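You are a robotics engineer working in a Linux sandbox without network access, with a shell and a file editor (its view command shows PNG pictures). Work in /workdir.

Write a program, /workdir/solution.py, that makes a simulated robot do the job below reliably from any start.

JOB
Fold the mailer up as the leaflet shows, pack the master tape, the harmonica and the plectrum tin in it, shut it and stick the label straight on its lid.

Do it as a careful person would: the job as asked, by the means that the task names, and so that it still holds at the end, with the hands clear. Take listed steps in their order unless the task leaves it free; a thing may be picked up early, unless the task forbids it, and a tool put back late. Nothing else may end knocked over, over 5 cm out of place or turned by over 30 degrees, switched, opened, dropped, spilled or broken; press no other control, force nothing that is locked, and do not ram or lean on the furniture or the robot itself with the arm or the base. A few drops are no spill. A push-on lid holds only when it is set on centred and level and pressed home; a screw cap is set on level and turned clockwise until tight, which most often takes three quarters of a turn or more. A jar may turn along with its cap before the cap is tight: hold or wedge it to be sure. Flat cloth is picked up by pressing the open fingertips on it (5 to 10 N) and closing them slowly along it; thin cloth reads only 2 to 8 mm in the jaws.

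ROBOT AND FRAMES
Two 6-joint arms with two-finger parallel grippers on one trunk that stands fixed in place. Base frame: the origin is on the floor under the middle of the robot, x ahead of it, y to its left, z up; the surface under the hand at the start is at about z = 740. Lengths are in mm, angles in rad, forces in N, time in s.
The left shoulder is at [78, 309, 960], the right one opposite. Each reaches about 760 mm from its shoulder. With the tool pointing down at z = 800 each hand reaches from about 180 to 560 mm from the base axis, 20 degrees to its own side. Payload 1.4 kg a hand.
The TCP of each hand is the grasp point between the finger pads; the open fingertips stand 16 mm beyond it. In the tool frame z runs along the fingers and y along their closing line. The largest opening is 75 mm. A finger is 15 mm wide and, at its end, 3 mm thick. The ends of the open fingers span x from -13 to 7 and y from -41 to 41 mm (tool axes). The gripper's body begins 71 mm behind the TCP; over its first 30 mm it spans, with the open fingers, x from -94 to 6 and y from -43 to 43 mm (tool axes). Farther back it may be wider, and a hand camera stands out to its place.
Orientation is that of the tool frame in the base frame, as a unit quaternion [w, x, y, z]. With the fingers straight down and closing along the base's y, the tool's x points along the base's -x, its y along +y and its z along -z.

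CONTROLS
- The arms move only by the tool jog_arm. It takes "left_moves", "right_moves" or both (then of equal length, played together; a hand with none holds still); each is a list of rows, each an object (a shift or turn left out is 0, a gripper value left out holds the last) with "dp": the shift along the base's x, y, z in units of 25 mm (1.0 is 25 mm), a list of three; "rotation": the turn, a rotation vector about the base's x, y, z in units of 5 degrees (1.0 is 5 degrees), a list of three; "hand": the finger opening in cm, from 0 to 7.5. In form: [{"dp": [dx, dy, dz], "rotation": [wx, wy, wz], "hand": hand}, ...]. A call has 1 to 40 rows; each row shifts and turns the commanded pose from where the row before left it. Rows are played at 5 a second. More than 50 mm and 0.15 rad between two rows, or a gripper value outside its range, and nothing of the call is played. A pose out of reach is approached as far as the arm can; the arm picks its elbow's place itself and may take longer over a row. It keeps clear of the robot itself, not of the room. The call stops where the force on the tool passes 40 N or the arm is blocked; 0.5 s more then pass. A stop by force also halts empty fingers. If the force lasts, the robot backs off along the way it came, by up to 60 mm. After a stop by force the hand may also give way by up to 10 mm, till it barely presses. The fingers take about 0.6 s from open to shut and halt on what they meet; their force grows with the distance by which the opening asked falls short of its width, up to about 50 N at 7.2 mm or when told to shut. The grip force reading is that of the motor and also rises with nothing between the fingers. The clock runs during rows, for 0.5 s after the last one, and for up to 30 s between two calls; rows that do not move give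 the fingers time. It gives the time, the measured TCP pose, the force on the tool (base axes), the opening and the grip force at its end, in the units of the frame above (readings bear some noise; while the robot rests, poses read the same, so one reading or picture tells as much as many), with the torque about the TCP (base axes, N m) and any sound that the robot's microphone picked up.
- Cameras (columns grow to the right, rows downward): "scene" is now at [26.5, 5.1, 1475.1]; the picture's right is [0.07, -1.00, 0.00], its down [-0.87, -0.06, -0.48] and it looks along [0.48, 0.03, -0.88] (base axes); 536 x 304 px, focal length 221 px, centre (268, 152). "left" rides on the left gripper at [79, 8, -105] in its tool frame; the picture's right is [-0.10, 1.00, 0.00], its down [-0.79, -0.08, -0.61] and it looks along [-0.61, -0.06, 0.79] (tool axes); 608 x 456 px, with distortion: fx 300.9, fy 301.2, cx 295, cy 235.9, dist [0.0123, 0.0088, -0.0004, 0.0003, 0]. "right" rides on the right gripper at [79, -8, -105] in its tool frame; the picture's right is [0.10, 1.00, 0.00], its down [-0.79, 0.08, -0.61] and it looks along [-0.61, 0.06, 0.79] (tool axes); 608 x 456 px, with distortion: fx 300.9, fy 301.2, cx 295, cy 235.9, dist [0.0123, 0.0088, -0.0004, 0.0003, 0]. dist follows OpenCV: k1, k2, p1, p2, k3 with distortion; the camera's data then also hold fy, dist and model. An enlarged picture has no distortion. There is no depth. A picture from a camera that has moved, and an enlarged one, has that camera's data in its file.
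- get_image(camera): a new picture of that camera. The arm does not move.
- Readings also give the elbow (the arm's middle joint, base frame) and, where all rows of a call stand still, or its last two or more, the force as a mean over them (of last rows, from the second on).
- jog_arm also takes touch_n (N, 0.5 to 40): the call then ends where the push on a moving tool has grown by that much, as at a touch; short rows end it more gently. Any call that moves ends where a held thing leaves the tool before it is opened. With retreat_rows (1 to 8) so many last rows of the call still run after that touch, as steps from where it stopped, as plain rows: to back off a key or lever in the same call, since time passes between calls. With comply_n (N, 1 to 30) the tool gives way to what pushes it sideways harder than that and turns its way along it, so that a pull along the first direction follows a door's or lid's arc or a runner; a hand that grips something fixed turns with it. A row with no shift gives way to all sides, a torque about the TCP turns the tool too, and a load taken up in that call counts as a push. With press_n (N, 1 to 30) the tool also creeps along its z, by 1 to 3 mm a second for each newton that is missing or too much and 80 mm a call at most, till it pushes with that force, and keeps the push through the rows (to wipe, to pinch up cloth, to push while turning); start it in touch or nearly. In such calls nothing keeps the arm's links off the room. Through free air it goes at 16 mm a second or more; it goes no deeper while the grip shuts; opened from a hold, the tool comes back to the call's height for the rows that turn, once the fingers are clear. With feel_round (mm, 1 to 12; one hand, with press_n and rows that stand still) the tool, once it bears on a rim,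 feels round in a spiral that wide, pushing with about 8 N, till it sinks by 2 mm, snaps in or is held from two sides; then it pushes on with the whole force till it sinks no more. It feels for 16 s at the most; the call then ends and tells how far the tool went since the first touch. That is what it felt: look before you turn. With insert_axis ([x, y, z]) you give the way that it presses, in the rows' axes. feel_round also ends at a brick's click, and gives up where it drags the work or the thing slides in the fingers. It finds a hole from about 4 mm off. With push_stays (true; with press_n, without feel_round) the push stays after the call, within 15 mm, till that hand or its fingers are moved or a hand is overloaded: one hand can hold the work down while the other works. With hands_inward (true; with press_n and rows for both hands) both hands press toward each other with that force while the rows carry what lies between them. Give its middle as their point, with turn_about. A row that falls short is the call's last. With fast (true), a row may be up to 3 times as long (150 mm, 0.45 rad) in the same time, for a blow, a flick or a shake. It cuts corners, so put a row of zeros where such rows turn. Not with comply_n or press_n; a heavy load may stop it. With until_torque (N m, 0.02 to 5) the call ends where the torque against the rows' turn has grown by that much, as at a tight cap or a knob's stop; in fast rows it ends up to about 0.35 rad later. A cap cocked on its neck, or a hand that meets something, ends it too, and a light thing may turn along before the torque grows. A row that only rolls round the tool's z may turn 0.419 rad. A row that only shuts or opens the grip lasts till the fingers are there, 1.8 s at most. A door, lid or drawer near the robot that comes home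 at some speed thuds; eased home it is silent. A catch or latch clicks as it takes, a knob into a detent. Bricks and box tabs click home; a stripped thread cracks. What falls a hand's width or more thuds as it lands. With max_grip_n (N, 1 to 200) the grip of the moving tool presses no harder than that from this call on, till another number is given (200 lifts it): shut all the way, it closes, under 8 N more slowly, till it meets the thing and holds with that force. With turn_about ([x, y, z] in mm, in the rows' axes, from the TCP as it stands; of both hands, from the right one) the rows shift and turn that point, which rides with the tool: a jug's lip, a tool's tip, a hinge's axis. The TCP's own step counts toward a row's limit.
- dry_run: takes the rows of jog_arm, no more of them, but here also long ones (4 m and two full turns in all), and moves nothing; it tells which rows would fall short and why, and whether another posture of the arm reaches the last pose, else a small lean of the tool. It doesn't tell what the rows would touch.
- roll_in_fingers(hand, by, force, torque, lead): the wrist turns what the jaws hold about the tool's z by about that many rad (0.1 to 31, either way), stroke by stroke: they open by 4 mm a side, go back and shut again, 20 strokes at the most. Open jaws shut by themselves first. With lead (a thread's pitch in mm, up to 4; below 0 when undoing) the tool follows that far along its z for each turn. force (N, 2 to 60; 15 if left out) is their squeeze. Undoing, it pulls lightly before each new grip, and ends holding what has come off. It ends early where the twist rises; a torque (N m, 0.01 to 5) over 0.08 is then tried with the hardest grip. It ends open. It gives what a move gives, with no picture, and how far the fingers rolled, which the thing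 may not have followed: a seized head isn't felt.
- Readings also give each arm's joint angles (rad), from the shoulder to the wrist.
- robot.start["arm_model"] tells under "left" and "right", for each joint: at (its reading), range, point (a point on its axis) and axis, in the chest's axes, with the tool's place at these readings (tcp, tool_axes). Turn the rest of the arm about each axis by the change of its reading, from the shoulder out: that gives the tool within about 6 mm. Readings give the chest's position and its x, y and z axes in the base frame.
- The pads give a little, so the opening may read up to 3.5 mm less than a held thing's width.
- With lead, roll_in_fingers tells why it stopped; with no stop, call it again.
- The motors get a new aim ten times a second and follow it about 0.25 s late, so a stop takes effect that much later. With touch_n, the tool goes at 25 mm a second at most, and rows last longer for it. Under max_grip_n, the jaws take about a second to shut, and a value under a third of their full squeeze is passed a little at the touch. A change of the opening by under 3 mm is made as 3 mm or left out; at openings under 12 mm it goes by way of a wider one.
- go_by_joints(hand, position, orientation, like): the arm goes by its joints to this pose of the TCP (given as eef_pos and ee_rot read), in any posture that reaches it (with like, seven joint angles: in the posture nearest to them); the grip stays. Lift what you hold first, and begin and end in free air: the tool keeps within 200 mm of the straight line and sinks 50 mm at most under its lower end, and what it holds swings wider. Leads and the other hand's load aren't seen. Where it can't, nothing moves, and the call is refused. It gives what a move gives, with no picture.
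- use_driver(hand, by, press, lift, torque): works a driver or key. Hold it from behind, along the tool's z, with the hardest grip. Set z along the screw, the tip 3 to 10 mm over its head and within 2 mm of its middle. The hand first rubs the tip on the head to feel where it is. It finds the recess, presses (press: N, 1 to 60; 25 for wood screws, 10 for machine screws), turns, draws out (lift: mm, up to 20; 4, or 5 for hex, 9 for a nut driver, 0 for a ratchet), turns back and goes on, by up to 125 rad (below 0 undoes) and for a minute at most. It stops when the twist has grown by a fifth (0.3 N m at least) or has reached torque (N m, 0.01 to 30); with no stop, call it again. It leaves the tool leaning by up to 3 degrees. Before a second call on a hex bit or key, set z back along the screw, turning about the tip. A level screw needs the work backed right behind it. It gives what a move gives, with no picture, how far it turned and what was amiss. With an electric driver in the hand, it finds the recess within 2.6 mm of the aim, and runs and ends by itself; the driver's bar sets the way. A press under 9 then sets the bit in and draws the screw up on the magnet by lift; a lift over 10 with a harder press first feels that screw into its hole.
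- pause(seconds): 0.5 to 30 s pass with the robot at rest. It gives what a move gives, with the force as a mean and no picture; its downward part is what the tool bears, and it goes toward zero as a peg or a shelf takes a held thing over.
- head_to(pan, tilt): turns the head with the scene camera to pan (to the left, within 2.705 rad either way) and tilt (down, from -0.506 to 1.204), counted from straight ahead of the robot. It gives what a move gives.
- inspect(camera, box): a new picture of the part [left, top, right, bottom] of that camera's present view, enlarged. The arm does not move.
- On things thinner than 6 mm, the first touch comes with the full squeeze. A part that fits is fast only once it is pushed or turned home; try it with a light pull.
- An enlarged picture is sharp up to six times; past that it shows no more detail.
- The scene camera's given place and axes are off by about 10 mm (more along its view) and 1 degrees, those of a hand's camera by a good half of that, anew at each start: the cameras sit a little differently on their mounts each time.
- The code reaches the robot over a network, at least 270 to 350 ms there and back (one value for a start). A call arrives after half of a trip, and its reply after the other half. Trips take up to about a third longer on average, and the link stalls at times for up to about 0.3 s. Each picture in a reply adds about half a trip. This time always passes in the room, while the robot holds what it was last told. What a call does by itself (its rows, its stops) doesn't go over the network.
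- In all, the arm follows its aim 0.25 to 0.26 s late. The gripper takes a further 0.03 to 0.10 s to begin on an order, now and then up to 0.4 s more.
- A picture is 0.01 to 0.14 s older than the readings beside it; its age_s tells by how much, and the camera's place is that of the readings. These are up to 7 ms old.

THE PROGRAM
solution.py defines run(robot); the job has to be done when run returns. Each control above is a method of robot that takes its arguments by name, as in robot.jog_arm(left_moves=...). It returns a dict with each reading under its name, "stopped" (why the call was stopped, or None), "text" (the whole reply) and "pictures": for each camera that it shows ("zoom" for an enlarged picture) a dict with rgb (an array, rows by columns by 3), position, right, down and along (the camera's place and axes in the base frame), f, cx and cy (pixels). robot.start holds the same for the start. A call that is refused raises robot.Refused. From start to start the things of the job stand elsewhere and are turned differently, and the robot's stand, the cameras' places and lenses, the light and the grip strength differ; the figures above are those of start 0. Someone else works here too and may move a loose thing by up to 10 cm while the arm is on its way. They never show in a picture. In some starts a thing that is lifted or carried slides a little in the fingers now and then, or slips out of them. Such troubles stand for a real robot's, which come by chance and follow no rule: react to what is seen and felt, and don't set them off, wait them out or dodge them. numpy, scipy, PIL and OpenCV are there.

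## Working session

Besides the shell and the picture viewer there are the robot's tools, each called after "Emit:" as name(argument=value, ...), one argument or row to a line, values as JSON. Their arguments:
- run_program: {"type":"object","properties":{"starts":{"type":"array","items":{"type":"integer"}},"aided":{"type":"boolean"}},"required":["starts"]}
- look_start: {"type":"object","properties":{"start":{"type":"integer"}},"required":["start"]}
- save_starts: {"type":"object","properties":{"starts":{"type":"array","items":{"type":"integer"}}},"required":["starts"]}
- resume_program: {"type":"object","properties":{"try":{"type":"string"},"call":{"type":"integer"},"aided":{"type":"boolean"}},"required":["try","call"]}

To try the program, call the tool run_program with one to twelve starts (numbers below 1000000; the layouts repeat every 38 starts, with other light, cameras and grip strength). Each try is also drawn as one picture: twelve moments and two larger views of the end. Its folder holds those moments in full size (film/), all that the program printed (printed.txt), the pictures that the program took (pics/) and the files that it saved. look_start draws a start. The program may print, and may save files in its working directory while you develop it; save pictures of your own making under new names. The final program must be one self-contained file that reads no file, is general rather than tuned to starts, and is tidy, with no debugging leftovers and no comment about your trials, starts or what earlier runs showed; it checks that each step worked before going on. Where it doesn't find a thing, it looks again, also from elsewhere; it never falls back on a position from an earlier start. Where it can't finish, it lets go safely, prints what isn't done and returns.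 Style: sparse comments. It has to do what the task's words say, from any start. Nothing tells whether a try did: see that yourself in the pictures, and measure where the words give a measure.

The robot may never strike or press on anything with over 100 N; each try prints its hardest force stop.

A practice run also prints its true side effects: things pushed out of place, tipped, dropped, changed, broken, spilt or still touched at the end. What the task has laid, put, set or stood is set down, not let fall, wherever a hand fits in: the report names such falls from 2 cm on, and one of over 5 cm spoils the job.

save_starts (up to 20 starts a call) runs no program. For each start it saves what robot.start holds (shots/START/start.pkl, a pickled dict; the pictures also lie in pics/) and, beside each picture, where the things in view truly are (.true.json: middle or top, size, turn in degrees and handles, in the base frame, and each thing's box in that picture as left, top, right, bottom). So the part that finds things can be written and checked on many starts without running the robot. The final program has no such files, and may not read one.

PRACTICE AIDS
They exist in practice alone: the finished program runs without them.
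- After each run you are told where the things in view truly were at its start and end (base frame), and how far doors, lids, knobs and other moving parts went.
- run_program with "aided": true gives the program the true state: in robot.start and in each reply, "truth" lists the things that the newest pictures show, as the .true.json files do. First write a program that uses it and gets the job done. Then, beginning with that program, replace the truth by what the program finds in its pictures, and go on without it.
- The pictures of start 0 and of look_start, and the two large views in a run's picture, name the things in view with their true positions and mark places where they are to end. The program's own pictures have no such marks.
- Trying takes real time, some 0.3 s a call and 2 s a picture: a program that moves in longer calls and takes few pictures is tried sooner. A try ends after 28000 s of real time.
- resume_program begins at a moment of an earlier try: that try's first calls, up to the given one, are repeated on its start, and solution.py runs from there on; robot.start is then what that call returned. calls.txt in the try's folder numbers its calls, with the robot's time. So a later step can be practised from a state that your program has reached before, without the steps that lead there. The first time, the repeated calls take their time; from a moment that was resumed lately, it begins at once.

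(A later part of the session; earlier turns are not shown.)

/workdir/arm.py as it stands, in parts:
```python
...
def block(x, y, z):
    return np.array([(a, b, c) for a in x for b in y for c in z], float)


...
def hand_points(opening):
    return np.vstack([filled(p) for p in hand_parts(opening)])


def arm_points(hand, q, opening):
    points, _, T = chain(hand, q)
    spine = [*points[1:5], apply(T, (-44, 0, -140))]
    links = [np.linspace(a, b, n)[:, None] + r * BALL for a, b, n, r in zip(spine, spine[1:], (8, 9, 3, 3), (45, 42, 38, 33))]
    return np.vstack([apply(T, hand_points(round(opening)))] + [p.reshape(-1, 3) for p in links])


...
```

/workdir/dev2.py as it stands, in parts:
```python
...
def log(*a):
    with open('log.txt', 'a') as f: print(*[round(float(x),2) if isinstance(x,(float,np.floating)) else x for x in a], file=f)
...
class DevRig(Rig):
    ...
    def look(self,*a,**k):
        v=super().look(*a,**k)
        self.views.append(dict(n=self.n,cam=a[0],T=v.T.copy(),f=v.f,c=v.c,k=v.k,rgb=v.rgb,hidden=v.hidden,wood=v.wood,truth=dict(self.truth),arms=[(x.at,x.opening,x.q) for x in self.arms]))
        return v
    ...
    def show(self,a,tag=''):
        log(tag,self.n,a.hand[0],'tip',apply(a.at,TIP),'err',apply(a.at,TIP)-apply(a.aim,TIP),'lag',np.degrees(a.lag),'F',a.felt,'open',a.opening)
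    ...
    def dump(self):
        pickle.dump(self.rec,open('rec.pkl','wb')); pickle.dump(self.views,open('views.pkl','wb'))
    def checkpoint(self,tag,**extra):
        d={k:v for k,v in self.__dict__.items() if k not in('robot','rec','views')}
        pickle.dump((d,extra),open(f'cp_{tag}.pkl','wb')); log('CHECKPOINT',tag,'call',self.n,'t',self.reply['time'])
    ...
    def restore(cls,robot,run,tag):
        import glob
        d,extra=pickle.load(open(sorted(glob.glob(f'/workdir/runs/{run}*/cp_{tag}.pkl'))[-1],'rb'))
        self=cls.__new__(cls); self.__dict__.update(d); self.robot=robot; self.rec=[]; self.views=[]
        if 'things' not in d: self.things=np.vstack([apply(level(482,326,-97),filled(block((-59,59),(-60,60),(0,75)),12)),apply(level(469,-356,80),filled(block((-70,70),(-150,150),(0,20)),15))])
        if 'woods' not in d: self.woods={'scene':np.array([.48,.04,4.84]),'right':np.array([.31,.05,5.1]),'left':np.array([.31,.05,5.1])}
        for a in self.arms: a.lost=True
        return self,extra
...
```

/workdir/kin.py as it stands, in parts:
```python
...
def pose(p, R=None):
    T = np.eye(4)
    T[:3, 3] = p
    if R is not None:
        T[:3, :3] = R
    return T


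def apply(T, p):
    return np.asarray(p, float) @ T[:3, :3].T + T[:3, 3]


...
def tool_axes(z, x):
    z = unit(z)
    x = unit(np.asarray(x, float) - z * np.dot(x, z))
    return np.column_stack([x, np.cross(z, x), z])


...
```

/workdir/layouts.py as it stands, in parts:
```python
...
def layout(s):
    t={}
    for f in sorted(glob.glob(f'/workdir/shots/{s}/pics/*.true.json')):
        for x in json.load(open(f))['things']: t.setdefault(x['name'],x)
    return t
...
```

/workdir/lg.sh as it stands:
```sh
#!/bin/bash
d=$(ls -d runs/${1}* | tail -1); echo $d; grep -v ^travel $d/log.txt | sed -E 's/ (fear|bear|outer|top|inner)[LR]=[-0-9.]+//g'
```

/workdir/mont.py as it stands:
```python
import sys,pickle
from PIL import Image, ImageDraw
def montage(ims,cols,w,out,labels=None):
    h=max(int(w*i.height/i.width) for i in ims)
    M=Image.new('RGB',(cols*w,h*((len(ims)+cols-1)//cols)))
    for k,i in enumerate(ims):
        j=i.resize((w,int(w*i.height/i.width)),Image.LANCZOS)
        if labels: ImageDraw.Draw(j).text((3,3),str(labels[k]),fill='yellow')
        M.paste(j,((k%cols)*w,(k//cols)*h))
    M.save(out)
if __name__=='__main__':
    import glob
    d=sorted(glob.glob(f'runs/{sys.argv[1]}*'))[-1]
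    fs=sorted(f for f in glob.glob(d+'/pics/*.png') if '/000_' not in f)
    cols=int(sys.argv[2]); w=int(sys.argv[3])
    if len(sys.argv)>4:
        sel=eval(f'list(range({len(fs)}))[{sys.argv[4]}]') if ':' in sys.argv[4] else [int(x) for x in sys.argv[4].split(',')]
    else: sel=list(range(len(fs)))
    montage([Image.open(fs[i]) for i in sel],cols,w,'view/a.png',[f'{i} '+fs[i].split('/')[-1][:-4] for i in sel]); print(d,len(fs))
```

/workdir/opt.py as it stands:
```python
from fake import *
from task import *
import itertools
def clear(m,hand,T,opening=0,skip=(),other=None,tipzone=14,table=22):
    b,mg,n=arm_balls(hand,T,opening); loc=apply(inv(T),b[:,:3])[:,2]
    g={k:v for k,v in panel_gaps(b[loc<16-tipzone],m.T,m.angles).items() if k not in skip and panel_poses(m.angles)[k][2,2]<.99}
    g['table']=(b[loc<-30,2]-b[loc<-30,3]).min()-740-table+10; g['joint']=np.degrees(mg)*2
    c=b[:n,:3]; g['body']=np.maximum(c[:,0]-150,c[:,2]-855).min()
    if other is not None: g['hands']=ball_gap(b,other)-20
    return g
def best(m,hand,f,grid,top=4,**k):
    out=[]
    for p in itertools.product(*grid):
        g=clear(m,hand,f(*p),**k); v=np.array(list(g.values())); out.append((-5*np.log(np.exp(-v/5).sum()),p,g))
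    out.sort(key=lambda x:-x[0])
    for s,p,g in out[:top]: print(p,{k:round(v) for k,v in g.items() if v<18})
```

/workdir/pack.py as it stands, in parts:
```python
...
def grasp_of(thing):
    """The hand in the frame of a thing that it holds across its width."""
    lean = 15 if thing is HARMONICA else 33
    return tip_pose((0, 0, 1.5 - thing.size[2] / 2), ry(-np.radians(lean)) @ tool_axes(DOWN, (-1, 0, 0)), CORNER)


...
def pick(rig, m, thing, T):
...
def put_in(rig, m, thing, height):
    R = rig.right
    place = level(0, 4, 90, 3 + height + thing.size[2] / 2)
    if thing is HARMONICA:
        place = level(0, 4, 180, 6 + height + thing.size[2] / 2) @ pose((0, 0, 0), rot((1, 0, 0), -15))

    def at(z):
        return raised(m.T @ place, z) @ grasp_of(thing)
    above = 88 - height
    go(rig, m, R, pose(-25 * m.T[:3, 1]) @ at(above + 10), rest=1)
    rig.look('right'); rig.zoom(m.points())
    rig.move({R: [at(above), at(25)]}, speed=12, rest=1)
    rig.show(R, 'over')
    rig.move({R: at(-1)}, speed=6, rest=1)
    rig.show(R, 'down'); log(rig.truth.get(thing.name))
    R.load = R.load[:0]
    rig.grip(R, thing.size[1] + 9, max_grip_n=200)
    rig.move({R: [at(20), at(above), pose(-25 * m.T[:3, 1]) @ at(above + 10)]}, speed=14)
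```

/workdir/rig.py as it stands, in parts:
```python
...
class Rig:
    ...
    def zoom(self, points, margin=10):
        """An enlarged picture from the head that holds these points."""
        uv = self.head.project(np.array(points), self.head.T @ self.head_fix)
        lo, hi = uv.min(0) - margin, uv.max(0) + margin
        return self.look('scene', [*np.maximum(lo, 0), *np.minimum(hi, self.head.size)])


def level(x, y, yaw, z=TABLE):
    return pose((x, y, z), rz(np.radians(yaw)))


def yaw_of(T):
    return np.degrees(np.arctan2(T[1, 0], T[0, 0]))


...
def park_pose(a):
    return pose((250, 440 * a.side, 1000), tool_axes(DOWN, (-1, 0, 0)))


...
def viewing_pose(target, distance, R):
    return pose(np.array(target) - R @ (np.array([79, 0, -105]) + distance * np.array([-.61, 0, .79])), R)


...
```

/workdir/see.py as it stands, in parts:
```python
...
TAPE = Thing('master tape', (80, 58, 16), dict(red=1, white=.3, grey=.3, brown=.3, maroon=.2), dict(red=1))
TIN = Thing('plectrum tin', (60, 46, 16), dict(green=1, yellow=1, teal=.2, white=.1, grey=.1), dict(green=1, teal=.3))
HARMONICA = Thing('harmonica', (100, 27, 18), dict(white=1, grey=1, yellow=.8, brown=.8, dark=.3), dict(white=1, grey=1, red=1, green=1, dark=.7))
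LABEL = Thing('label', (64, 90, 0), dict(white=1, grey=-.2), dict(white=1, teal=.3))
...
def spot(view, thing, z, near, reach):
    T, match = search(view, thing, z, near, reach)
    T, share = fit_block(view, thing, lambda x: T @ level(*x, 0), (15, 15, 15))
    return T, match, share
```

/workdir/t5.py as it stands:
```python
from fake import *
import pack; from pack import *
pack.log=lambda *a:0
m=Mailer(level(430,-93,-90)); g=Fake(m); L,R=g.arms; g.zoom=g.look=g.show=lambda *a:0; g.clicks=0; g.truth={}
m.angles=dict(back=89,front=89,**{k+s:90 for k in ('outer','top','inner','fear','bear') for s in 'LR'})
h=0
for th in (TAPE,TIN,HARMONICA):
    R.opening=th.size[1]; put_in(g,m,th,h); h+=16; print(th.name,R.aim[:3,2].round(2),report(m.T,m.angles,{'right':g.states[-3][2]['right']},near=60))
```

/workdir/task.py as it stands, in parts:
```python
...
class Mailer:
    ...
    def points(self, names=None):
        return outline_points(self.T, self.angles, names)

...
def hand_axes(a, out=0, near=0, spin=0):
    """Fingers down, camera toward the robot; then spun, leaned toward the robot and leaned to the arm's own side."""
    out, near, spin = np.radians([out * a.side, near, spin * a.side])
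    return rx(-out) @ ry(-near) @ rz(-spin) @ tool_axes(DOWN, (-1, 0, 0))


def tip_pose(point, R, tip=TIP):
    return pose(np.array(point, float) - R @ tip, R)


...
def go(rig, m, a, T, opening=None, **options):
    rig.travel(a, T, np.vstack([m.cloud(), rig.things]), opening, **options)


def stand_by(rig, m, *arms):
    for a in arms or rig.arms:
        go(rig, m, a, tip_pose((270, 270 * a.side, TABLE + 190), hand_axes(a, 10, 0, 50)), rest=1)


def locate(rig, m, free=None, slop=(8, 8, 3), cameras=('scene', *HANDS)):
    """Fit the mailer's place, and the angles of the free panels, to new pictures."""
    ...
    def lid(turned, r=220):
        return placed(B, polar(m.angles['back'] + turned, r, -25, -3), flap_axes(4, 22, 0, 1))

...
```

```bash
cd /workdir; sed -i 's/HARMONICA else 33/HARMONICA else 35/; s/place = level(0, 4, 90,/place = level(0, 1, 90,/' pack.py; python3 t5.py | grep '|' | cut -c1-110; cat > solution.py <<'E'
import sys
sys.path.insert(0,'/workdir')
from dev2 import *
import task, lid, pack
from pack import *
task.log=lid.log=pack.log=log
def run(robot):
    g,e=DevRig.restore(robot,'040','open'); L,R=g.arms; m=e['m']
    try:
        h=0
        for th in (TAPE,TIN,HARMONICA):
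            go(g,m,R,park_pose(R),rest=1); g.show(R,'park')
            log(locate(g,m,cameras=('scene',)),g.truth['mailer']['centre'])
            v=g.zoom(apply(level(463,-353,0),block((-190,190),(-150,150),(0,))),0)
            T,a,b=spot(v,th,744+th.size[2]/2,(463,-353),200); log(th.name,T[:3,3],yaw_of(T),a,b,g.truth[th.name]['centre'])
            pick(g,m,th,T); put_in(g,m,th,h); h+=th.size[2]
        stand_by(g,m); g.zoom(m.points())
        for th in (TAPE,TIN,HARMONICA): log(g.truth[th.name])
        g.checkpoint('packed',m=m)
    except Failed as e: log(e)
    finally: g.dump()
E
```

```text
master tape [ 0.6  0.  -0.8]  | r m56(j2) tab47 front:8 back:35 lid:13 tuck:48 outerL:25 topL:19 innerL:18 fea
plectrum tin [ 0.6  0.  -0.8]  | r m57(j2) tab63 front:17 back:39 lid:14 tuck:39 outerL:31 topL:25 innerL:24 f
harmonica [ 0.2  0.3 -0.9]  | r m59(j5) tab89 front:17 back:36 lid:28 tuck:43 outerL:40 topL:35 innerL:35 fear
```

Emit:
resume_program(
  try="040_start21",
  call=224,
  aided=true,
)

```text
start 21: the program ran to its end; ended at 682 s after 53 calls; force stops 0; side effects: none; picture: runs/059_start21/film.png
truly, at the start (base frame, mm): mailer middle [402.0, -11.0, 741.0], turned -102.0 degrees; master tape middle [550.0, -368.0, 752.0], turned 83.0 degrees; mailer inside top [406.0, -12.0, 743.0], turned -102.0 degrees; harmonica middle [455.0, -352.0, 753.0], turned 76.0 degrees; plectrum tin middle [369.0, -336.0, 752.0], turned 86.0 degrees; label middle [439.0, 334.0, 815.0], turned -97.0 degrees; label feeder middle [476.0, 329.0, 777.0], turned -97.0 degrees; mailer left inner wall middle [443.0, 181.0, 741.0], turned to 0.0 degrees (shut 90.0, open 0.0); purple post tray middle [463.0, -353.0, 746.0], turned 80.0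 degrees; mailer left wall top middle [435.0, 144.0, 741.0], turned to 0.0 degrees (shut 90.0, open 0.0); mailer left front ear middle [335.0, 111.0, 741.0], turned to -0.0 degrees (shut 90.0, open 0.0); mailer left outer wall middle [427.0, 106.0, 741.0], turned to -0.0 degrees (shut 90.0, open 0.0); mailer right inner wall middle [362.0, -203.0, 741.0], turned to 0.0 degrees (shut 90.0, open 0.0); mailer front wall middle [313.0, 8.0, 741.0], turned to 0.0 degrees (shut 90.0, open 0.0); mailer left back ear middle [513.0, 74.0, 741.0], turned to 0.0 degrees (shut 90.0, open 0.0)
truly, at the end (base frame, mm): mailer middle [431.0, -93.0, 741.0], turned -93.0 degrees; master tape middle [434.0, -95.0, 751.0], turned 178.0 degrees; mailer inside top [435.0, -93.0, 743.0], turned -93.0 degrees; harmonica middle [431.0, -96.0, 784.0], turned 87.0 degrees; plectrum tin middle [427.0, -93.0, 767.0], turned 178.0 degrees; label middle [439.0, 334.0, 815.0], turned -97.0 degrees; mailer right wall top middle [427.0, -173.0, 813.0], turned to 82.2 degrees (shut 90.0, open 0.0); mailer right lid wing middle [485.0, -194.0, 867.0], turned to 0.0 degrees (shut 90.0, open 0.0); mailer right outer wall middle [427.0, -176.0, 777.0], turned to 89.7 degrees (shut 90.0, open 0.0); mailer right inner wall middle [427.0, -169.0, 778.0], turned to 97.2 degrees (shut 90.0, open 0.0); mailer front wall middle [374.0, -90.0, 777.0], turned to 89.2 degrees (shut 90.0, open 0.0); label feeder middle [476.0, 329.0, 777.0], turned -97.0 degrees; mailer tuck flap middle [492.0, -96.0, 954.0], turned to -1.0 degrees (shut 90.0, open 0.0); mailer lid middle [490.0, -96.0, 867.0], turned to -0.6 degrees (shut 90.0, open 0.0); purple post tray middle [464.0, -359.0, 746.0], turned 82.0 degrees;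 mailer back wall middle [488.0, -96.0, 777.0], turned to 89.1 degrees (shut 90.0, open 0.0)
truly, parts that move: mailer left inner wall turns from 90 (shut) to 0 (open) degrees: 0 at the start, 0 to 91 on the way, 91 at the end; mailer left wall top turns from 90 (shut) to 0 (open) degrees: 0 at the start, 0 to 88.4 on the way, 88.4 at the end; mailer left front ear turns from 90 (shut) to 0 (open) degrees: -0 at the start, -0 to 89.5 on the way, 89.5 at the end; mailer left outer wall turns from 90 (shut) to 0 (open) degrees: -0 at the start, -0 to 89.6 on the way, 89.6 at the end; mailer right inner wall turns from 90 (shut) to 0 (open) degrees: 0 at the start, 0 to 97.2 on the way, 97.2 at the end; mailer front wall turns from 90 (shut) to 0 (open) degrees: 0 at the start, 0 to 89.2 on the way, 89.2 at the end; mailer left back ear turns from 90 (shut) to 0 (open) degrees: 0 at the start, 0 to 89.5 on the way, 89.5 at the end; mailer right wall top turns from 90 (shut) to 0 (open) degrees: 82.2 at the start, 82.2 to 82.2 on the way, 82.2 at the end
```

```bash
cd /workdir; ./lg.sh; python3 mont.py $(ls runs | tail -1) 4 400 1:
```

```text
runs/059_start21
park 226 r tip [ 248.1 -440.4  984.5] err [-0.9 -0.4  0.5] lag [-0.2  0.8 -1.   0.4  0.8  0.9] F [-2.1  2.  -2.4] open 33.6
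locate [435.6 -95.5] -92.54 {} moved [ 0.1  0.2 -0. ] sd [1.7 1.8 0.3] 358 437
0.82 [431.0, -93.0, 741.0]
master tape [ 557.6 -371.3  752. ] 84.95 0.62 1.0 [551.0, -372.0, 752.0]
item master tape [ 558.9 -368.3  752. ] -95.08 0.28 1.0 (np.float64(3.3275265784211325), np.float64(0.028936910063800593)) [551.0, -372.0, 752.0]
near item 231 r tip [ 559.5 -359.3  768.1] err [-0.3 -1.2 -0.8] lag [-0.3  1.2  0.6 -0.5  0.7 -0.6] F [0.8 0.8 0.9] open 74.9
at item 232 r tip [ 558.2 -371.5  748.9] err [-0.3  0.9  0.5] lag [-0.4  1.8 -0.1  0.1  0.9 -0.4] F [0.3 1.1 1. ] open 74.9
grip 57.0
over 238 r tip [437.9 -96.  771.4] err [-2.8 -0.3 -1. ] lag [ 0.3  1.1  0.5 -1.2  0.1 -0.4] F [-1.  -1.1  0.4] open 57.0
down 239 r tip [442.5 -95.3 749.9] err [1.7 0.4 3.5] lag [-0.2  1.6  0.4 -0.6  0.8  0.8] F [-0.7 -0.1  2.2] open 57.0
{'name': 'master tape', 'centre': [434.0, -94.0, 751.0], 'size': [80.0, 58.0, 16.0], 'yaw': 177.0, 'tilt': 0, 'foot_top_z': [743.0, 759.0], 'n': 239}
park 242 r tip [ 250.4 -440.2  985.3] err [ 1.4 -0.2  1.3] lag [-0.5  0.3 -0.4  0.2  0.7 -0.8] F [-2.3  1.8 -2.2] open 67.2
locate [435.5 -95.6] -92.53 {} moved [ 0.1 -0.1  0. ] sd [1.7 1.8 0.3] 355 434
0.82 [431.0, -93.0, 741.0]
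plectrum tin [ 378.4 -345.9  752. ] 88.57 0.74 0.92 [370.0, -345.0, 752.0]
item plectrum tin [ 379.  -346.5  752. ] -92.43 0.1 0.8 (np.float64(0.8940077525692223), np.float64(0.9992405215870206)) [370.0, -345.0, 752.0]
near item 247 r tip [ 379.4 -336.8  769.8] err [-0.1 -0.5  1. ] lag [-0.3  1.1  0.5 -0.6  0.8 -0.5] F [0.6 0.4 1.2] open 72.1
at item 248 r tip [ 379.7 -351.7  749. ] err [ 0.9 -1.1  0.6] lag [-0.1  1.   0.8 -0.7  1.  -0.2] F [0.3 1.8 0.6] open 72.1
grip 45.1
over 254 r tip [438.2 -95.5 788.5] err [-2.4  0.4  0.1] lag [ 0.1  1.2  0.6 -1.3 -0.2 -0.4] F [0.3 0.5 1.4] open 45.1
down 255 r tip [440.  -95.4 764.2] err [-0.6  0.4  1.8] lag [-0.3  1.4  0.7 -1.3  0.9  0.6] F [0.9 0.7 1.4] open 45.1
{'name': 'plectrum tin', 'centre': [426.0, -94.0, 767.0], 'size': [60.0, 46.0, 16.0], 'yaw': 177.0, 'tilt': 0, 'foot_top_z': [759.0, 776.0], 'n': 255}
park 258 r tip [ 248.  -441.   983.8] err [-1.  -1.  -0.2] lag [-0.1  0.7 -1.1  0.6  0.6 -0.4] F [-1.7  1.3 -1.3] open 54.9
locate [435.6 -95.6] -92.56 {} moved [-0.1  0.1 -0. ] sd [1.7 1.8 0.3] 357 439
0.81 [431.0, -93.0, 741.0]
harmonica [ 463.3 -359.1  753. ] 79.98 0.84 0.46 [456.0, -358.0, 753.0]
item harmonica [ 465.7 -355.8  753. ] 77.82 0.78 0.97 (np.float64(4.002419129572353), np.float64(2.166556710324921)) [456.0, -358.0, 753.0]
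near item 263 r tip [ 465.7 -357.5  770.5] err [ 0.4 -0.1 -0.5] lag [ 0.4  1.   0.6 -0.4 -0.7  0.6] F [ 0.1 -0.7  1.1] open 52.8
at item 264 r tip [ 466.9 -351.7  746.2] err [ 0.2 -0.5 -0.6] lag [ 0.4  0.9  0.7 -0.6 -0.5  0.8] F [-0.3 -0.2  0.6] open 52.8
grip 26.6
over 270 r tip [438.9 -90.5 803.5] err [-2.5  0.5 -2.5] lag [-0.2  0.8  0.4 -0.8 -0.4 -0.4] F [-0.2  0.   0.7] open 26.6
down 271 r tip [440.9 -91.9 780.9] err [-0.5 -0.9  0.9] lag [-0.2  1.2  0.6 -1.1  0.7 -0.7] F [-1.   0.6  2.1] open 26.6
{'name': 'harmonica', 'centre': [431.0, -96.0, 787.0], 'size': [100.0, 27.0, 18.0], 'yaw': 87.0, 'tilt': 15, 'foot_top_z': [775.0, 800.0], 'n': 271}
{'name': 'master tape', 'centre': [434.0, -95.0, 751.0], 'size': [80.0, 58.0, 16.0], 'yaw': 178.0, 'tilt': 0, 'foot_top_z': [743.0, 759.0], 'n': 277}
{'name': 'plectrum tin', 'centre': [427.0, -93.0, 767.0], 'size': [60.0, 46.0, 16.0], 'yaw': 178.0, 'tilt': 0, 'foot_top_z': [759.0, 775.0], 'n': 277}
{'name': 'harmonica', 'centre': [431.0, -96.0, 784.0], 'size': [100.0, 27.0, 18.0], 'yaw': 87.0, 'tilt': 0, 'foot_top_z': [775.0, 793.0], 'n': 277}
CHECKPOINT packed call 277 t 681.7
runs/059_start21 17
```

View /workdir/view/a.png

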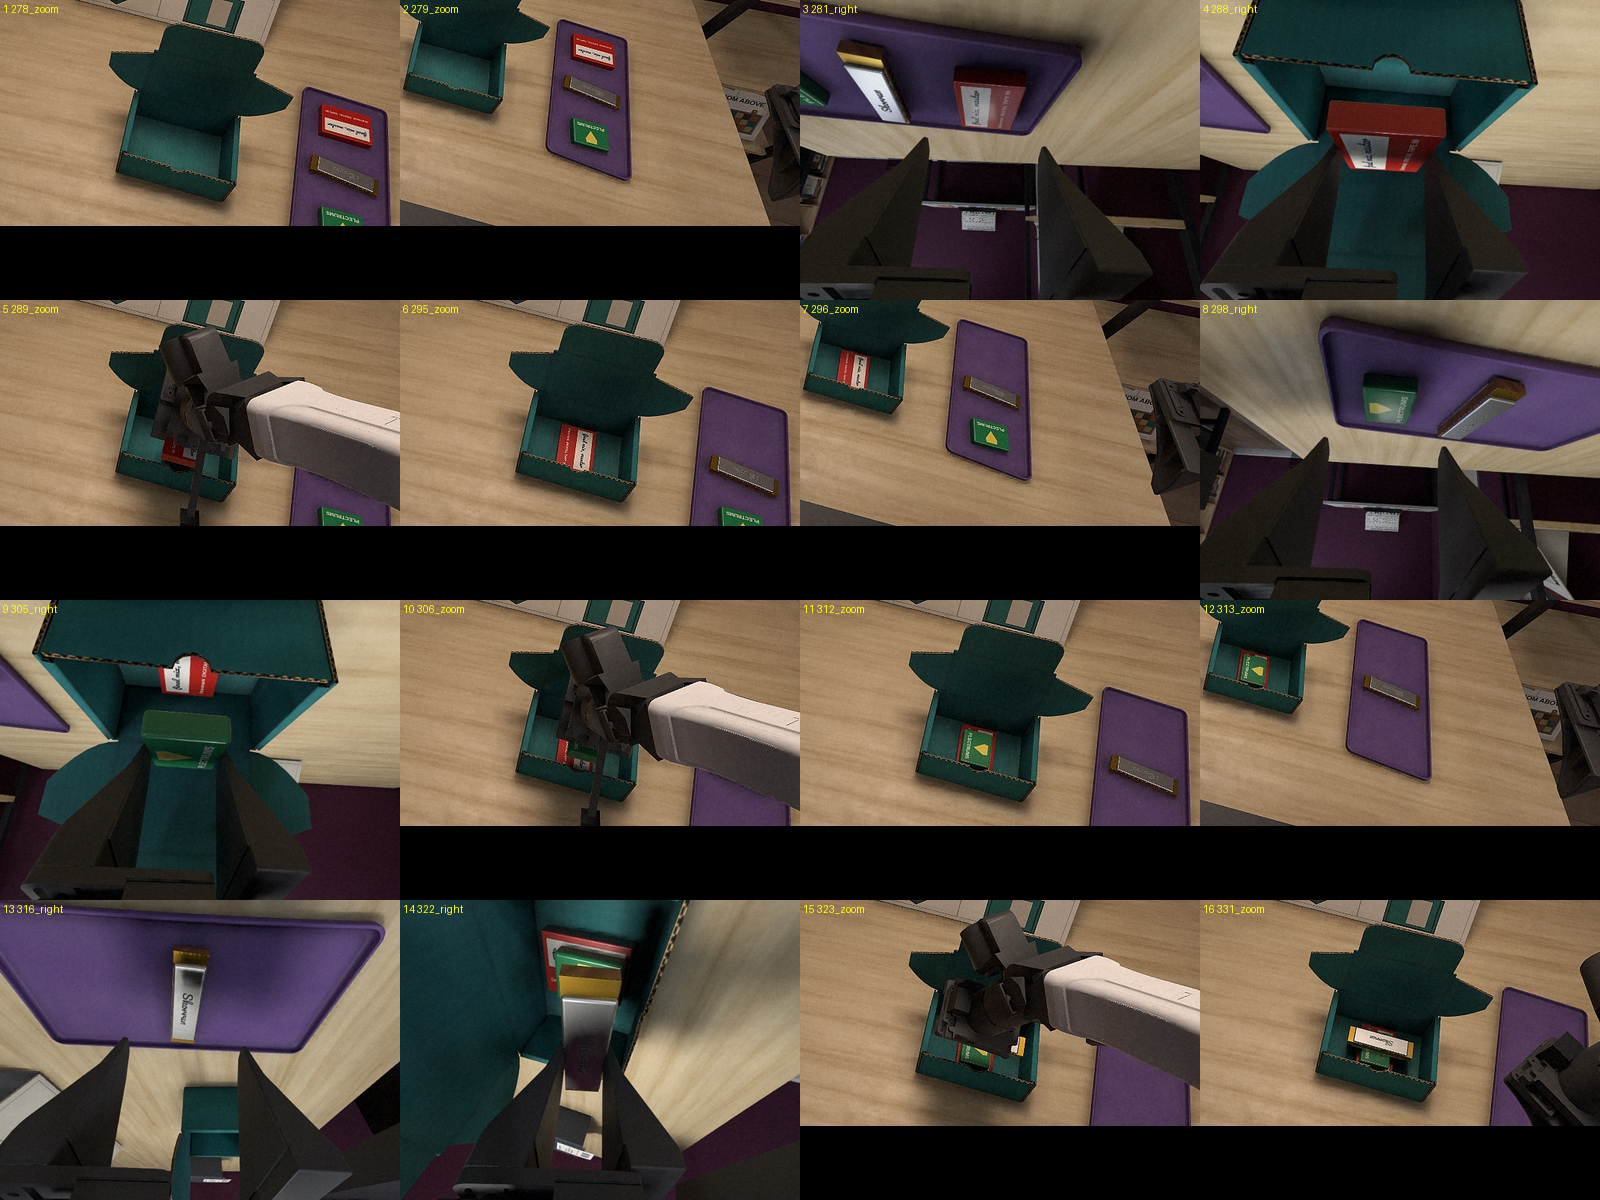

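```bash
cd /workdir; cat > solution.py <<'E'
import sys
sys.path.insert(0,'/workdir')
from dev2 import *
import task, lid, pack
from pack import *
task.log=lid.log=pack.log=log
def run(robot):
    g,e=DevRig.restore(robot,'054','shut'); L,R=g.arms; m=e['m']
    try:
        go(g,m,L,park_pose(L),75,rest=1)
        log(m.T[:3,3],yaw_of(m.T),m.angles)
        g.zoom(m.points())
        v=g.zoom(apply(level(460,330,0),block((-100,100),(-90,90),(0,80))),0)
        T,a,b=spot(v,LABEL,815,(440,330),100); log(T[:3,3],yaw_of(T),a,b,g.truth['label'])
        g.zoom([(700,-250,740),(700,250,740),(800,-250,1000),(800,250,1000)])
        for d,near,out in ((200,0,0),(150,25,0),(150,0,40)):
            go(g,m,L,viewing_pose(T[:3,3]+(-20,0,0),d,hand_axes(L,out,near,0 if out==0 else 80)),rest=1); g.look('left')
    except Failed as e: log(e)
    finally: g.dump()
E
```

```text
(no output)
```

Emit:
resume_program(
  try="054_start21",
  call=280,
  aided=true,
)

```text
start 21: the program ran to its end; ended at 720 s after 11 calls; force stops 0; side effects: post label feed is still touched; picture: runs/060_start21/film.png
truly, at the start (base frame, mm): mailer middle [402.0, -11.0, 741.0], turned -102.0 degrees; master tape middle [550.0, -368.0, 752.0], turned 83.0 degrees; mailer inside top [406.0, -12.0, 743.0], turned -102.0 degrees; harmonica middle [455.0, -352.0, 753.0], turned 76.0 degrees; plectrum tin middle [369.0, -336.0, 752.0], turned 86.0 degrees; label middle [439.0, 334.0, 815.0], turned -97.0 degrees; label feeder middle [476.0, 329.0, 777.0], turned -97.0 degrees; mailer left inner wall middle [443.0, 181.0, 741.0], turned to 0.0 degrees (shut 90.0, open 0.0); purple post tray middle [463.0, -353.0, 746.0], turned 80.0 degrees; mailer left wall top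 middle [435.0, 144.0, 741.0], turned to 0.0 degrees (shut 90.0, open 0.0); mailer left front ear middle [335.0, 111.0, 741.0], turned to -0.0 degrees (shut 90.0, open 0.0); mailer left outer wall middle [427.0, 106.0, 741.0], turned to -0.0 degrees (shut 90.0, open 0.0); mailer right inner wall middle [362.0, -203.0, 741.0], turned to 0.0 degrees (shut 90.0, open 0.0); mailer front wall middle [313.0, 8.0, 741.0], turned to 0.0 degrees (shut 90.0, open 0.0); mailer left back ear middle [513.0, 74.0, 741.0], turned to 0.0 degrees (shut 90.0, open 0.0)
truly, at the end (base frame, mm): master tape middle [551.0, -372.0, 752.0], turned 85.0 degrees; harmonica middle [456.0, -358.0, 753.0], turned 78.0 degrees; plectrum tin middle [370.0, -345.0, 752.0], turned 88.0 degrees; label middle [439.0, 334.0, 815.0], turned -97.0 degrees; label feeder middle [476.0, 329.0, 777.0], turned -97.0 degrees; mailer right wall top middle [417.0, -177.0, 813.0], turned to 81.6 degrees (shut 90.0, open 0.0); mailer right front ear middle [385.0, -175.0, 776.0], turned to 89.5 degrees (shut 90.0, open 0.0); mailer right outer wall middle [417.0, -181.0, 777.0], turned to 89.7 degrees (shut 90.0, open 0.0); mailer right inner wall middle [417.0, -173.0, 779.0], turned to 97.7 degrees (shut 90.0, open 0.0); mailer right lid wing middle [420.0, -166.0, 784.0], turned to 97.5 degrees (shut 90.0, open 0.0); mailer front wall middle [367.0, -93.0, 777.0], turned to 89.3 degrees (shut 90.0, open 0.0); mailer lid middle [424.0, -97.0, 810.0], turned to 91.3 degrees (shut 90.0, open 0.0); purple post tray middle [464.0, -359.0, 746.0], turned 82.0 degrees; mailer left wall top middle [430.0, -17.0, 813.0], turned to 87.9 degrees (shut 90.0, open 0.0); mailer left inner wall middle [430.0, -21.0, 778.0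], turned to 91.5 degrees (shut 90.0, open 0.0); mailer left outer wall middle [430.0, -14.0, 777.0], turned to 89.6 degrees (shut 90.0, open 0.0)
truly, parts that move: mailer left inner wall turns from 90 (shut) to 0 (open) degrees: 0 at the start, 0 to 91.5 on the way, 91.5 at the end; mailer left wall top turns from 90 (shut) to 0 (open) degrees: 0 at the start, 0 to 88.1 on the way, 87.9 at the end; mailer left front ear turns from 90 (shut) to 0 (open) degrees: -0 at the start, -0 to -0 on the way, -0 at the end; mailer left outer wall turns from 90 (shut) to 0 (open) degrees: -0 at the start, -0 to 89.6 on the way, 89.6 at the end; mailer right inner wall turns from 90 (shut) to 0 (open) degrees: 0 at the start, 0 to 97.8 on the way, 97.7 at the end; mailer front wall turns from 90 (shut) to 0 (open) degrees: 0 at the start, 0 to 89.4 on the way, 89.3 at the end; mailer left back ear turns from 90 (shut) to 0 (open) degrees: 0 at the start, 0 to 0 on the way, 0 at the end; mailer right wall top turns from 90 (shut) to 0 (open) degrees: 81.6 at the start, 81.5 to 81.6 on the way, 81.6 at the end
```

```bash
cd /workdir; ./lg.sh; python3 mont.py $(ls runs | tail -1) 3 600 0:
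```

```text
runs/060_start21
[ 429.1 -100.1  740. ] -94.17 {'back': 88, 'lid': 90, 'front': 88, 'fearR': 90, 'bearR': 90, 'outerR': 90, 'topR': 90, 'innerR': 90, 'fearL': 90, 'bearL': 90, 'outerL': 90, 'topL': 90, 'innerL': 90, 'tuck': np.float64(58.64188496518014), 'wingR': 85, 'wingL': 85}
[442.9 328.7 815. ] 83.25 0.94 1.0 {'name': 'label', 'centre': [439.0, 334.0, 815.0], 'size': [64.0, 90.0, 0.0], 'yaw': -97.0, 'tilt': 0, 'foot_top_z': [814.0, 816.0], 'n': 284}
runs/060_start21 7
```

View /workdir/view/a.png

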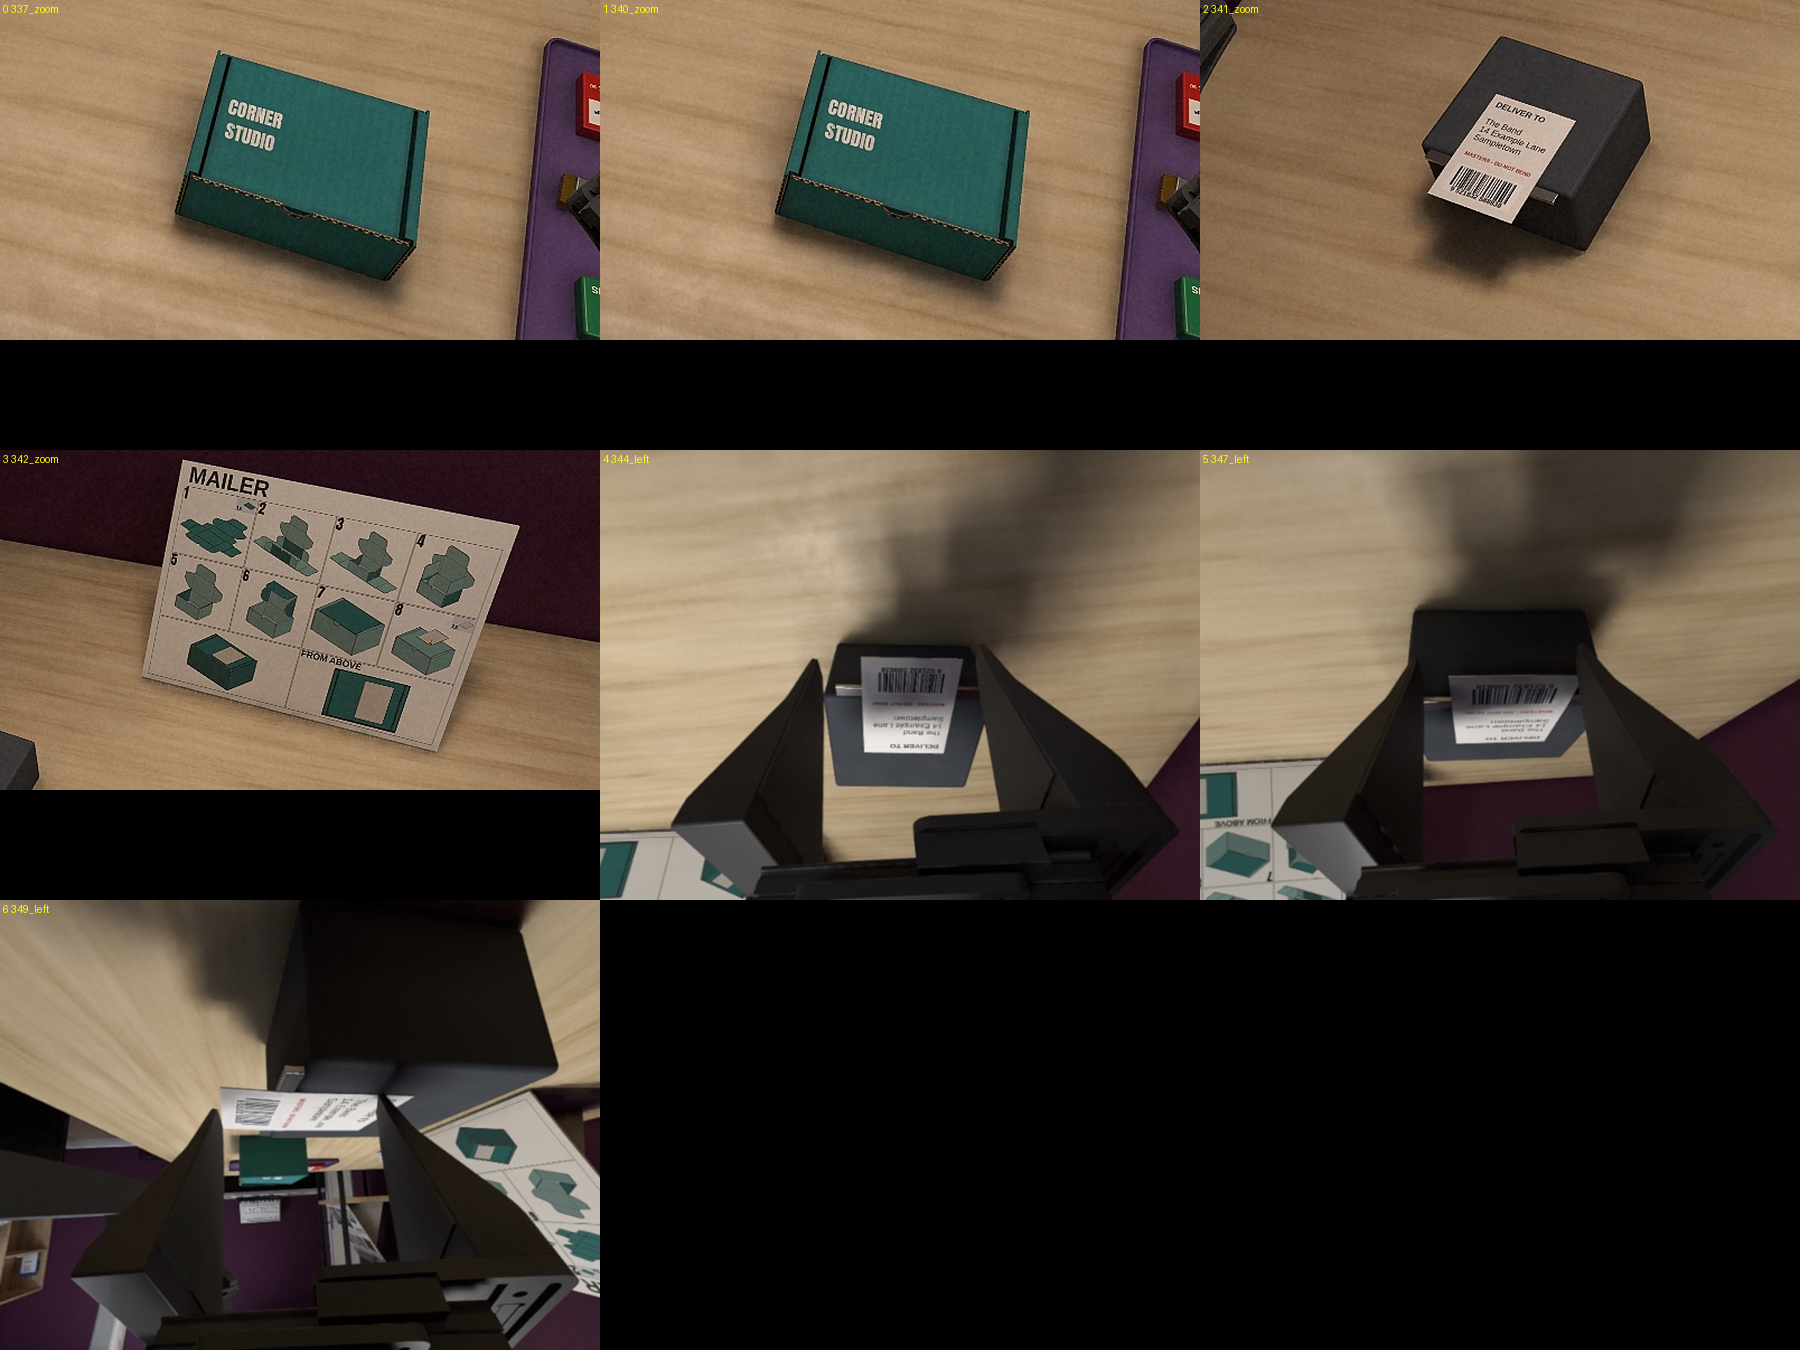

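```bash
cd /workdir; cat > t6.py <<'E'
from opt import *
from layouts import layout
def grasp(th,ph,flip):
    R=rx(-np.radians(th))@rz(np.radians(ph))@tool_axes((0,1,0),(flip,0,0))
    return tip_pose((0,-31,3),R)
def ok(T,o=30):
    q,mg=ik('left',T); p=arm_points('left',q,o); h=apply(T,hand_points(o))
    return min(np.degrees(mg),(p[:,2].min()-740)/2,(h[:,::2]-BODY).max(1).min()/2)
labels=[]
for s in range(38):
    t=layout(s)['label']; labels.append(level(*t['centre'][:2],t['yaw'],815))
for th in (15,25,35):
  for flip in (1,-1):
    print(th,flip)
    for ph in (-75,-60,-45,-30,-15,0,15,30,45):
        G=grasp(th,ph,flip); v=np.array([min(ok(T@G),ok(T@pose((0,-35,0))@G)) for T in labels])
        print('   ',ph,'feeder ok',(v>7).sum(),'min',v.min().round(),'lid',[round(ok(level(430,y,-90)@level(22,2,0,71)@G)) for y in (-95,0,90)])
E
python3 t6.py
```

```text
15 1
    -75 feeder ok 1 min -100.0 lid [6, -2, -3]
    -60 feeder ok 8 min -80.0 lid [3, -6, -10]
    -45 feeder ok 20 min -55.0 lid [4, -9, -17]
    -30 feeder ok 19 min -42.0 lid [10, -7, -21]
    -15 feeder ok 15 min -58.0 lid [10, 3, -17]
    0 feeder ok 8 min -70.0 lid [-2, 4, -1]
    15 feeder ok 5 min -156.0 lid [-38, -21, -5]
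    30 feeder ok 1 min -150.0 lid [-28, -41, -56]
    45 feeder ok 1 min -82.0 lid [-48, -35, -14]
15 -1
    -75 feeder ok 0 min -64.0 lid [-3, -15, -22]
    -60 feeder ok 1 min -59.0 lid [1, -14, -25]
    -45 feeder ok 1 min -58.0 lid [9, -7, -24]
    -30 feeder ok 1 min -68.0 lid [22, 4, -14]
    -15 feeder ok 1 min -162.0 lid [24, 21, 1]
    0 feeder ok 1 min -149.0 lid [23, 25, 23]
    15 feeder ok 5 min -84.0 lid [13, 15, 18]
    30 feeder ok 11 min -77.0 lid [-47, 1, 11]
    45 feeder ok 17 min -76.0 lid [-85, -40, -21]
25 1
    -75 feeder ok 0 min -99.0 lid [2, 2, 2]
    -60 feeder ok 17 min -78.0 lid [7, 3, 2]
    -45 feeder ok 26 min -50.0 lid [10, 4, -2]
    -30 feeder ok 28 min -18.0 lid [7, 10, -2]
    -15 feeder ok 28 min -27.0 lid [0, 6, 7]
    0 feeder ok 20 min -35.0 lid [-14, -6, 4]
    15 feeder ok 17 min -95.0 lid [-42, -29, -14]
    30 feeder ok 12 min -151.0 lid [-45, -56, -50]
    45 feeder ok 6 min -62.0 lid [-40, -26, -34]
25 -1
    -75 feeder ok 1 min -63.0 lid [3, -8, -11]
    -60 feeder ok 3 min -61.0 lid [11, -2, -10]
    -45 feeder ok 4 min -62.0 lid [23, 8, -5]
    -30 feeder ok 9 min -61.0 lid [29, 23, 7]
    -15 feeder ok 10 min -61.0 lid [29, 29, 25]
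    0 feeder ok 13 min -148.0 lid [29, 29, 29]
    15 feeder ok 18 min -59.0 lid [17, 23, 26]
    30 feeder ok 21 min -62.0 lid [-41, 10, 20]
    45 feeder ok 24 min -64.0 lid [-80, -31, -6]
35 1
    -75 feeder ok 0 min -98.0 lid [-2, -2, -2]
    -60 feeder ok 22 min -76.0 lid [5, 6, 6]
    -45 feeder ok 30 min -48.0 lid [4, 10, 14]
    -30 feeder ok 34 min -14.0 lid [1, 6, 14]
    -15 feeder ok 34 min -1.0 lid [-7, 0, 8]
    0 feeder ok 32 min -4.0 lid [-20, -12, -1]
    15 feeder ok 24 min -14.0 lid [-41, -31, -18]
    30 feeder ok 21 min -39.0 lid [-57, -58, -45]
    45 feeder ok 15 min -62.0 lid [-35, -41, -49]
35 -1
    -75 feeder ok 2 min -64.0 lid [10, 1, 1]
    -60 feeder ok 4 min -60.0 lid [21, 12, 7]
    -45 feeder ok 7 min -61.0 lid [29, 25, 16]
    -30 feeder ok 11 min -61.0 lid [29, 29, 22]
    -15 feeder ok 14 min -59.0 lid [29, 29, 29]
    0 feeder ok 21 min -59.0 lid [30, 30, 30]
    15 feeder ok 23 min -39.0 lid [-2, 29, 29]
    30 feeder ok 28 min -30.0 lid [-40, 10, 23]
    45 feeder ok 31 min -43.0 lid [-77, -29, -1]
```

```bash
cd /workdir; cat > t6.py <<'E'
from opt import *
from layouts import layout
def grasp(th,ph,flip):
    R=rx(-np.radians(th))@rz(np.radians(ph))@tool_axes((0,1,0),(flip,0,0))
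    return tip_pose((0,-31,3),R)
def ok(T,o=30):
    q,mg=ik('left',T); p=arm_points('left',q,o); h=apply(T,hand_points(o))
    return min(np.degrees(mg),(p[:,2].min()-740)/2,(h[:,::2]-BODY).max(1).min()/2)
C=[(th,ph,f) for th in range(25,66,5) for ph in range(-60,46,10) for f in (1,-1)]
C=[c for c in C if ok(level(430,-90,-90)@level(22,2,0,71)@grasp(*c))>6]
for s in range(38):
    t=layout(s)['label']; T=level(*t['centre'][:2],t['yaw'],815)
    good=[(c,round(min(ok(T@grasp(*c)),ok(T@pose((0,-35,0))@grasp(*c))))) for c in C]
    good=[g for g in good if g[1]>6]; good.sort(key=lambda g:g[0][0]+abs(g[0][1])/5)
    print(s,t['centre'][:2],t['yaw'],good[:2],[g for g in good if g[0][1]==0][:1])
E
python3 t6.py
```

```text
0 [466.0, 350.0] -84.0 [((25, -30, 1), 22), ((30, 10, -1), 9)] [((35, 0, -1), 7)]
1 [532.0, 345.0] -90.0 [((25, 0, -1), 11), ((25, -10, -1), 12)] [((25, 0, -1), 11)]
2 [425.0, 464.0] -97.0 [((25, -30, 1), 17), ((25, -40, 1), 12)] []
3 [421.0, 443.0] -91.0 [((25, -30, 1), 14), ((25, -40, 1), 15)] []
4 [546.0, 451.0] -119.0 [] []
5 [523.0, 390.0] -116.0 [((25, -30, 1), 20)] []
6 [417.0, 378.0] -96.0 [((25, -30, 1), 13), ((25, -40, 1), 15)] [((50, 0, -1), 9)]
7 [471.0, 458.0] -77.0 [((25, -20, -1), 12), ((30, 0, -1), 10)] [((30, 0, -1), 10)]
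8 [527.0, 312.0] -125.0 [((25, -30, 1), 20)] []
9 [417.0, 382.0] -91.0 [((25, -30, 1), 12), ((25, -40, 1), 13)] [((50, 0, -1), 9)]
10 [478.0, 258.0] -84.0 [((25, 0, -1), 13), ((25, 10, -1), 20)] [((25, 0, -1), 13)]
11 [439.0, 303.0] -72.0 [((25, 0, -1), 10), ((25, 10, -1), 19)] [((25, 0, -1), 10)]
12 [593.0, 406.0] -55.0 [((25, 0, -1), 31), ((25, -10, -1), 31)] [((25, 0, -1), 31)]
13 [425.0, 289.0] -84.0 [((25, -30, 1), 8), ((30, 10, -1), 8)] [((45, 0, -1), 10)]
14 [389.0, 487.0] -117.0 [] []
15 [469.0, 290.0] -68.0 [((25, 0, -1), 21), ((25, -10, -1), 13)] [((25, 0, -1), 21)]
16 [485.0, 303.0] -102.0 [((25, -10, -1), 7), ((25, -20, -1), 9)] [((30, 0, -1), 7)]
17 [484.0, 392.0] -95.0 [((25, -10, -1), 11), ((30, 0, -1), 9)] [((30, 0, -1), 9)]
18 [436.0, 317.0] -77.0 [((25, 10, -1), 11), ((30, 10, -1), 12)] [((35, 0, -1), 7)]
19 [380.0, 438.0] -88.0 [((30, -50, 1), 7)] []
20 [537.0, 346.0] -80.0 [((25, 0, -1), 16), ((25, -10, -1), 12)] [((25, 0, -1), 16)]
21 [439.0, 334.0] -97.0 [((25, -30, 1), 21), ((25, -40, 1), 17)] [((45, 0, -1), 7)]
22 [579.0, 369.0] -83.0 [((25, 0, -1), 21), ((25, -10, -1), 20)] [((25, 0, -1), 21)]
23 [474.0, 277.0] -78.0 [((25, 0, -1), 14), ((25, 10, -1), 22)] [((25, 0, -1), 14)]
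24 [469.0, 353.0] -83.0 [((25, -30, 1), 22), ((30, 10, -1), 10)] [((35, 0, -1), 8)]
25 [519.0, 221.0] -96.0 [((25, 0, -1), 13), ((25, -10, -1), 9)] [((25, 0, -1), 13)]
26 [536.0, 427.0] -93.0 [((25, 0, -1), 17), ((25, -10, -1), 12)] [((25, 0, -1), 17)]
27 [374.0, 335.0] -93.0 [((30, -50, 1), 7), ((30, -60, 1), 7)] [((60, 0, -1), 9)]
28 [437.0, 448.0] -92.0 [((25, -30, 1), 19), ((25, -40, 1), 18)] []
29 [482.0, 281.0] -96.0 [((30, 0, -1), 7), ((25, -30, 1), 22)] [((30, 0, -1), 7)]
30 [396.0, 359.0] -120.0 [((25, -30, 1), 16)] []
31 [470.0, 446.0] -105.0 [((25, -30, 1), 20)] []
32 [486.0, 245.0] -98.0 [((25, 10, -1), 8), ((30, 0, -1), 9)] [((30, 0, -1), 9)]
33 [473.0, 244.0] -89.0 [((25, 0, -1), 9), ((25, 10, -1), 17)] [((25, 0, -1), 9)]
34 [539.0, 405.0] -88.0 [((25, 0, -1), 14), ((25, -10, -1), 18)] [((25, 0, -1), 14)]
35 [439.0, 264.0] -98.0 [((25, -30, 1), 21), ((25, -40, 1), 18)] [((45, 0, -1), 8)]
36 [539.0, 443.0] -115.0 [] []
37 [519.0, 290.0] -112.0 [((25, 0, -1), 13), ((25, -10, -1), 7)] [((25, 0, -1), 13)]
```

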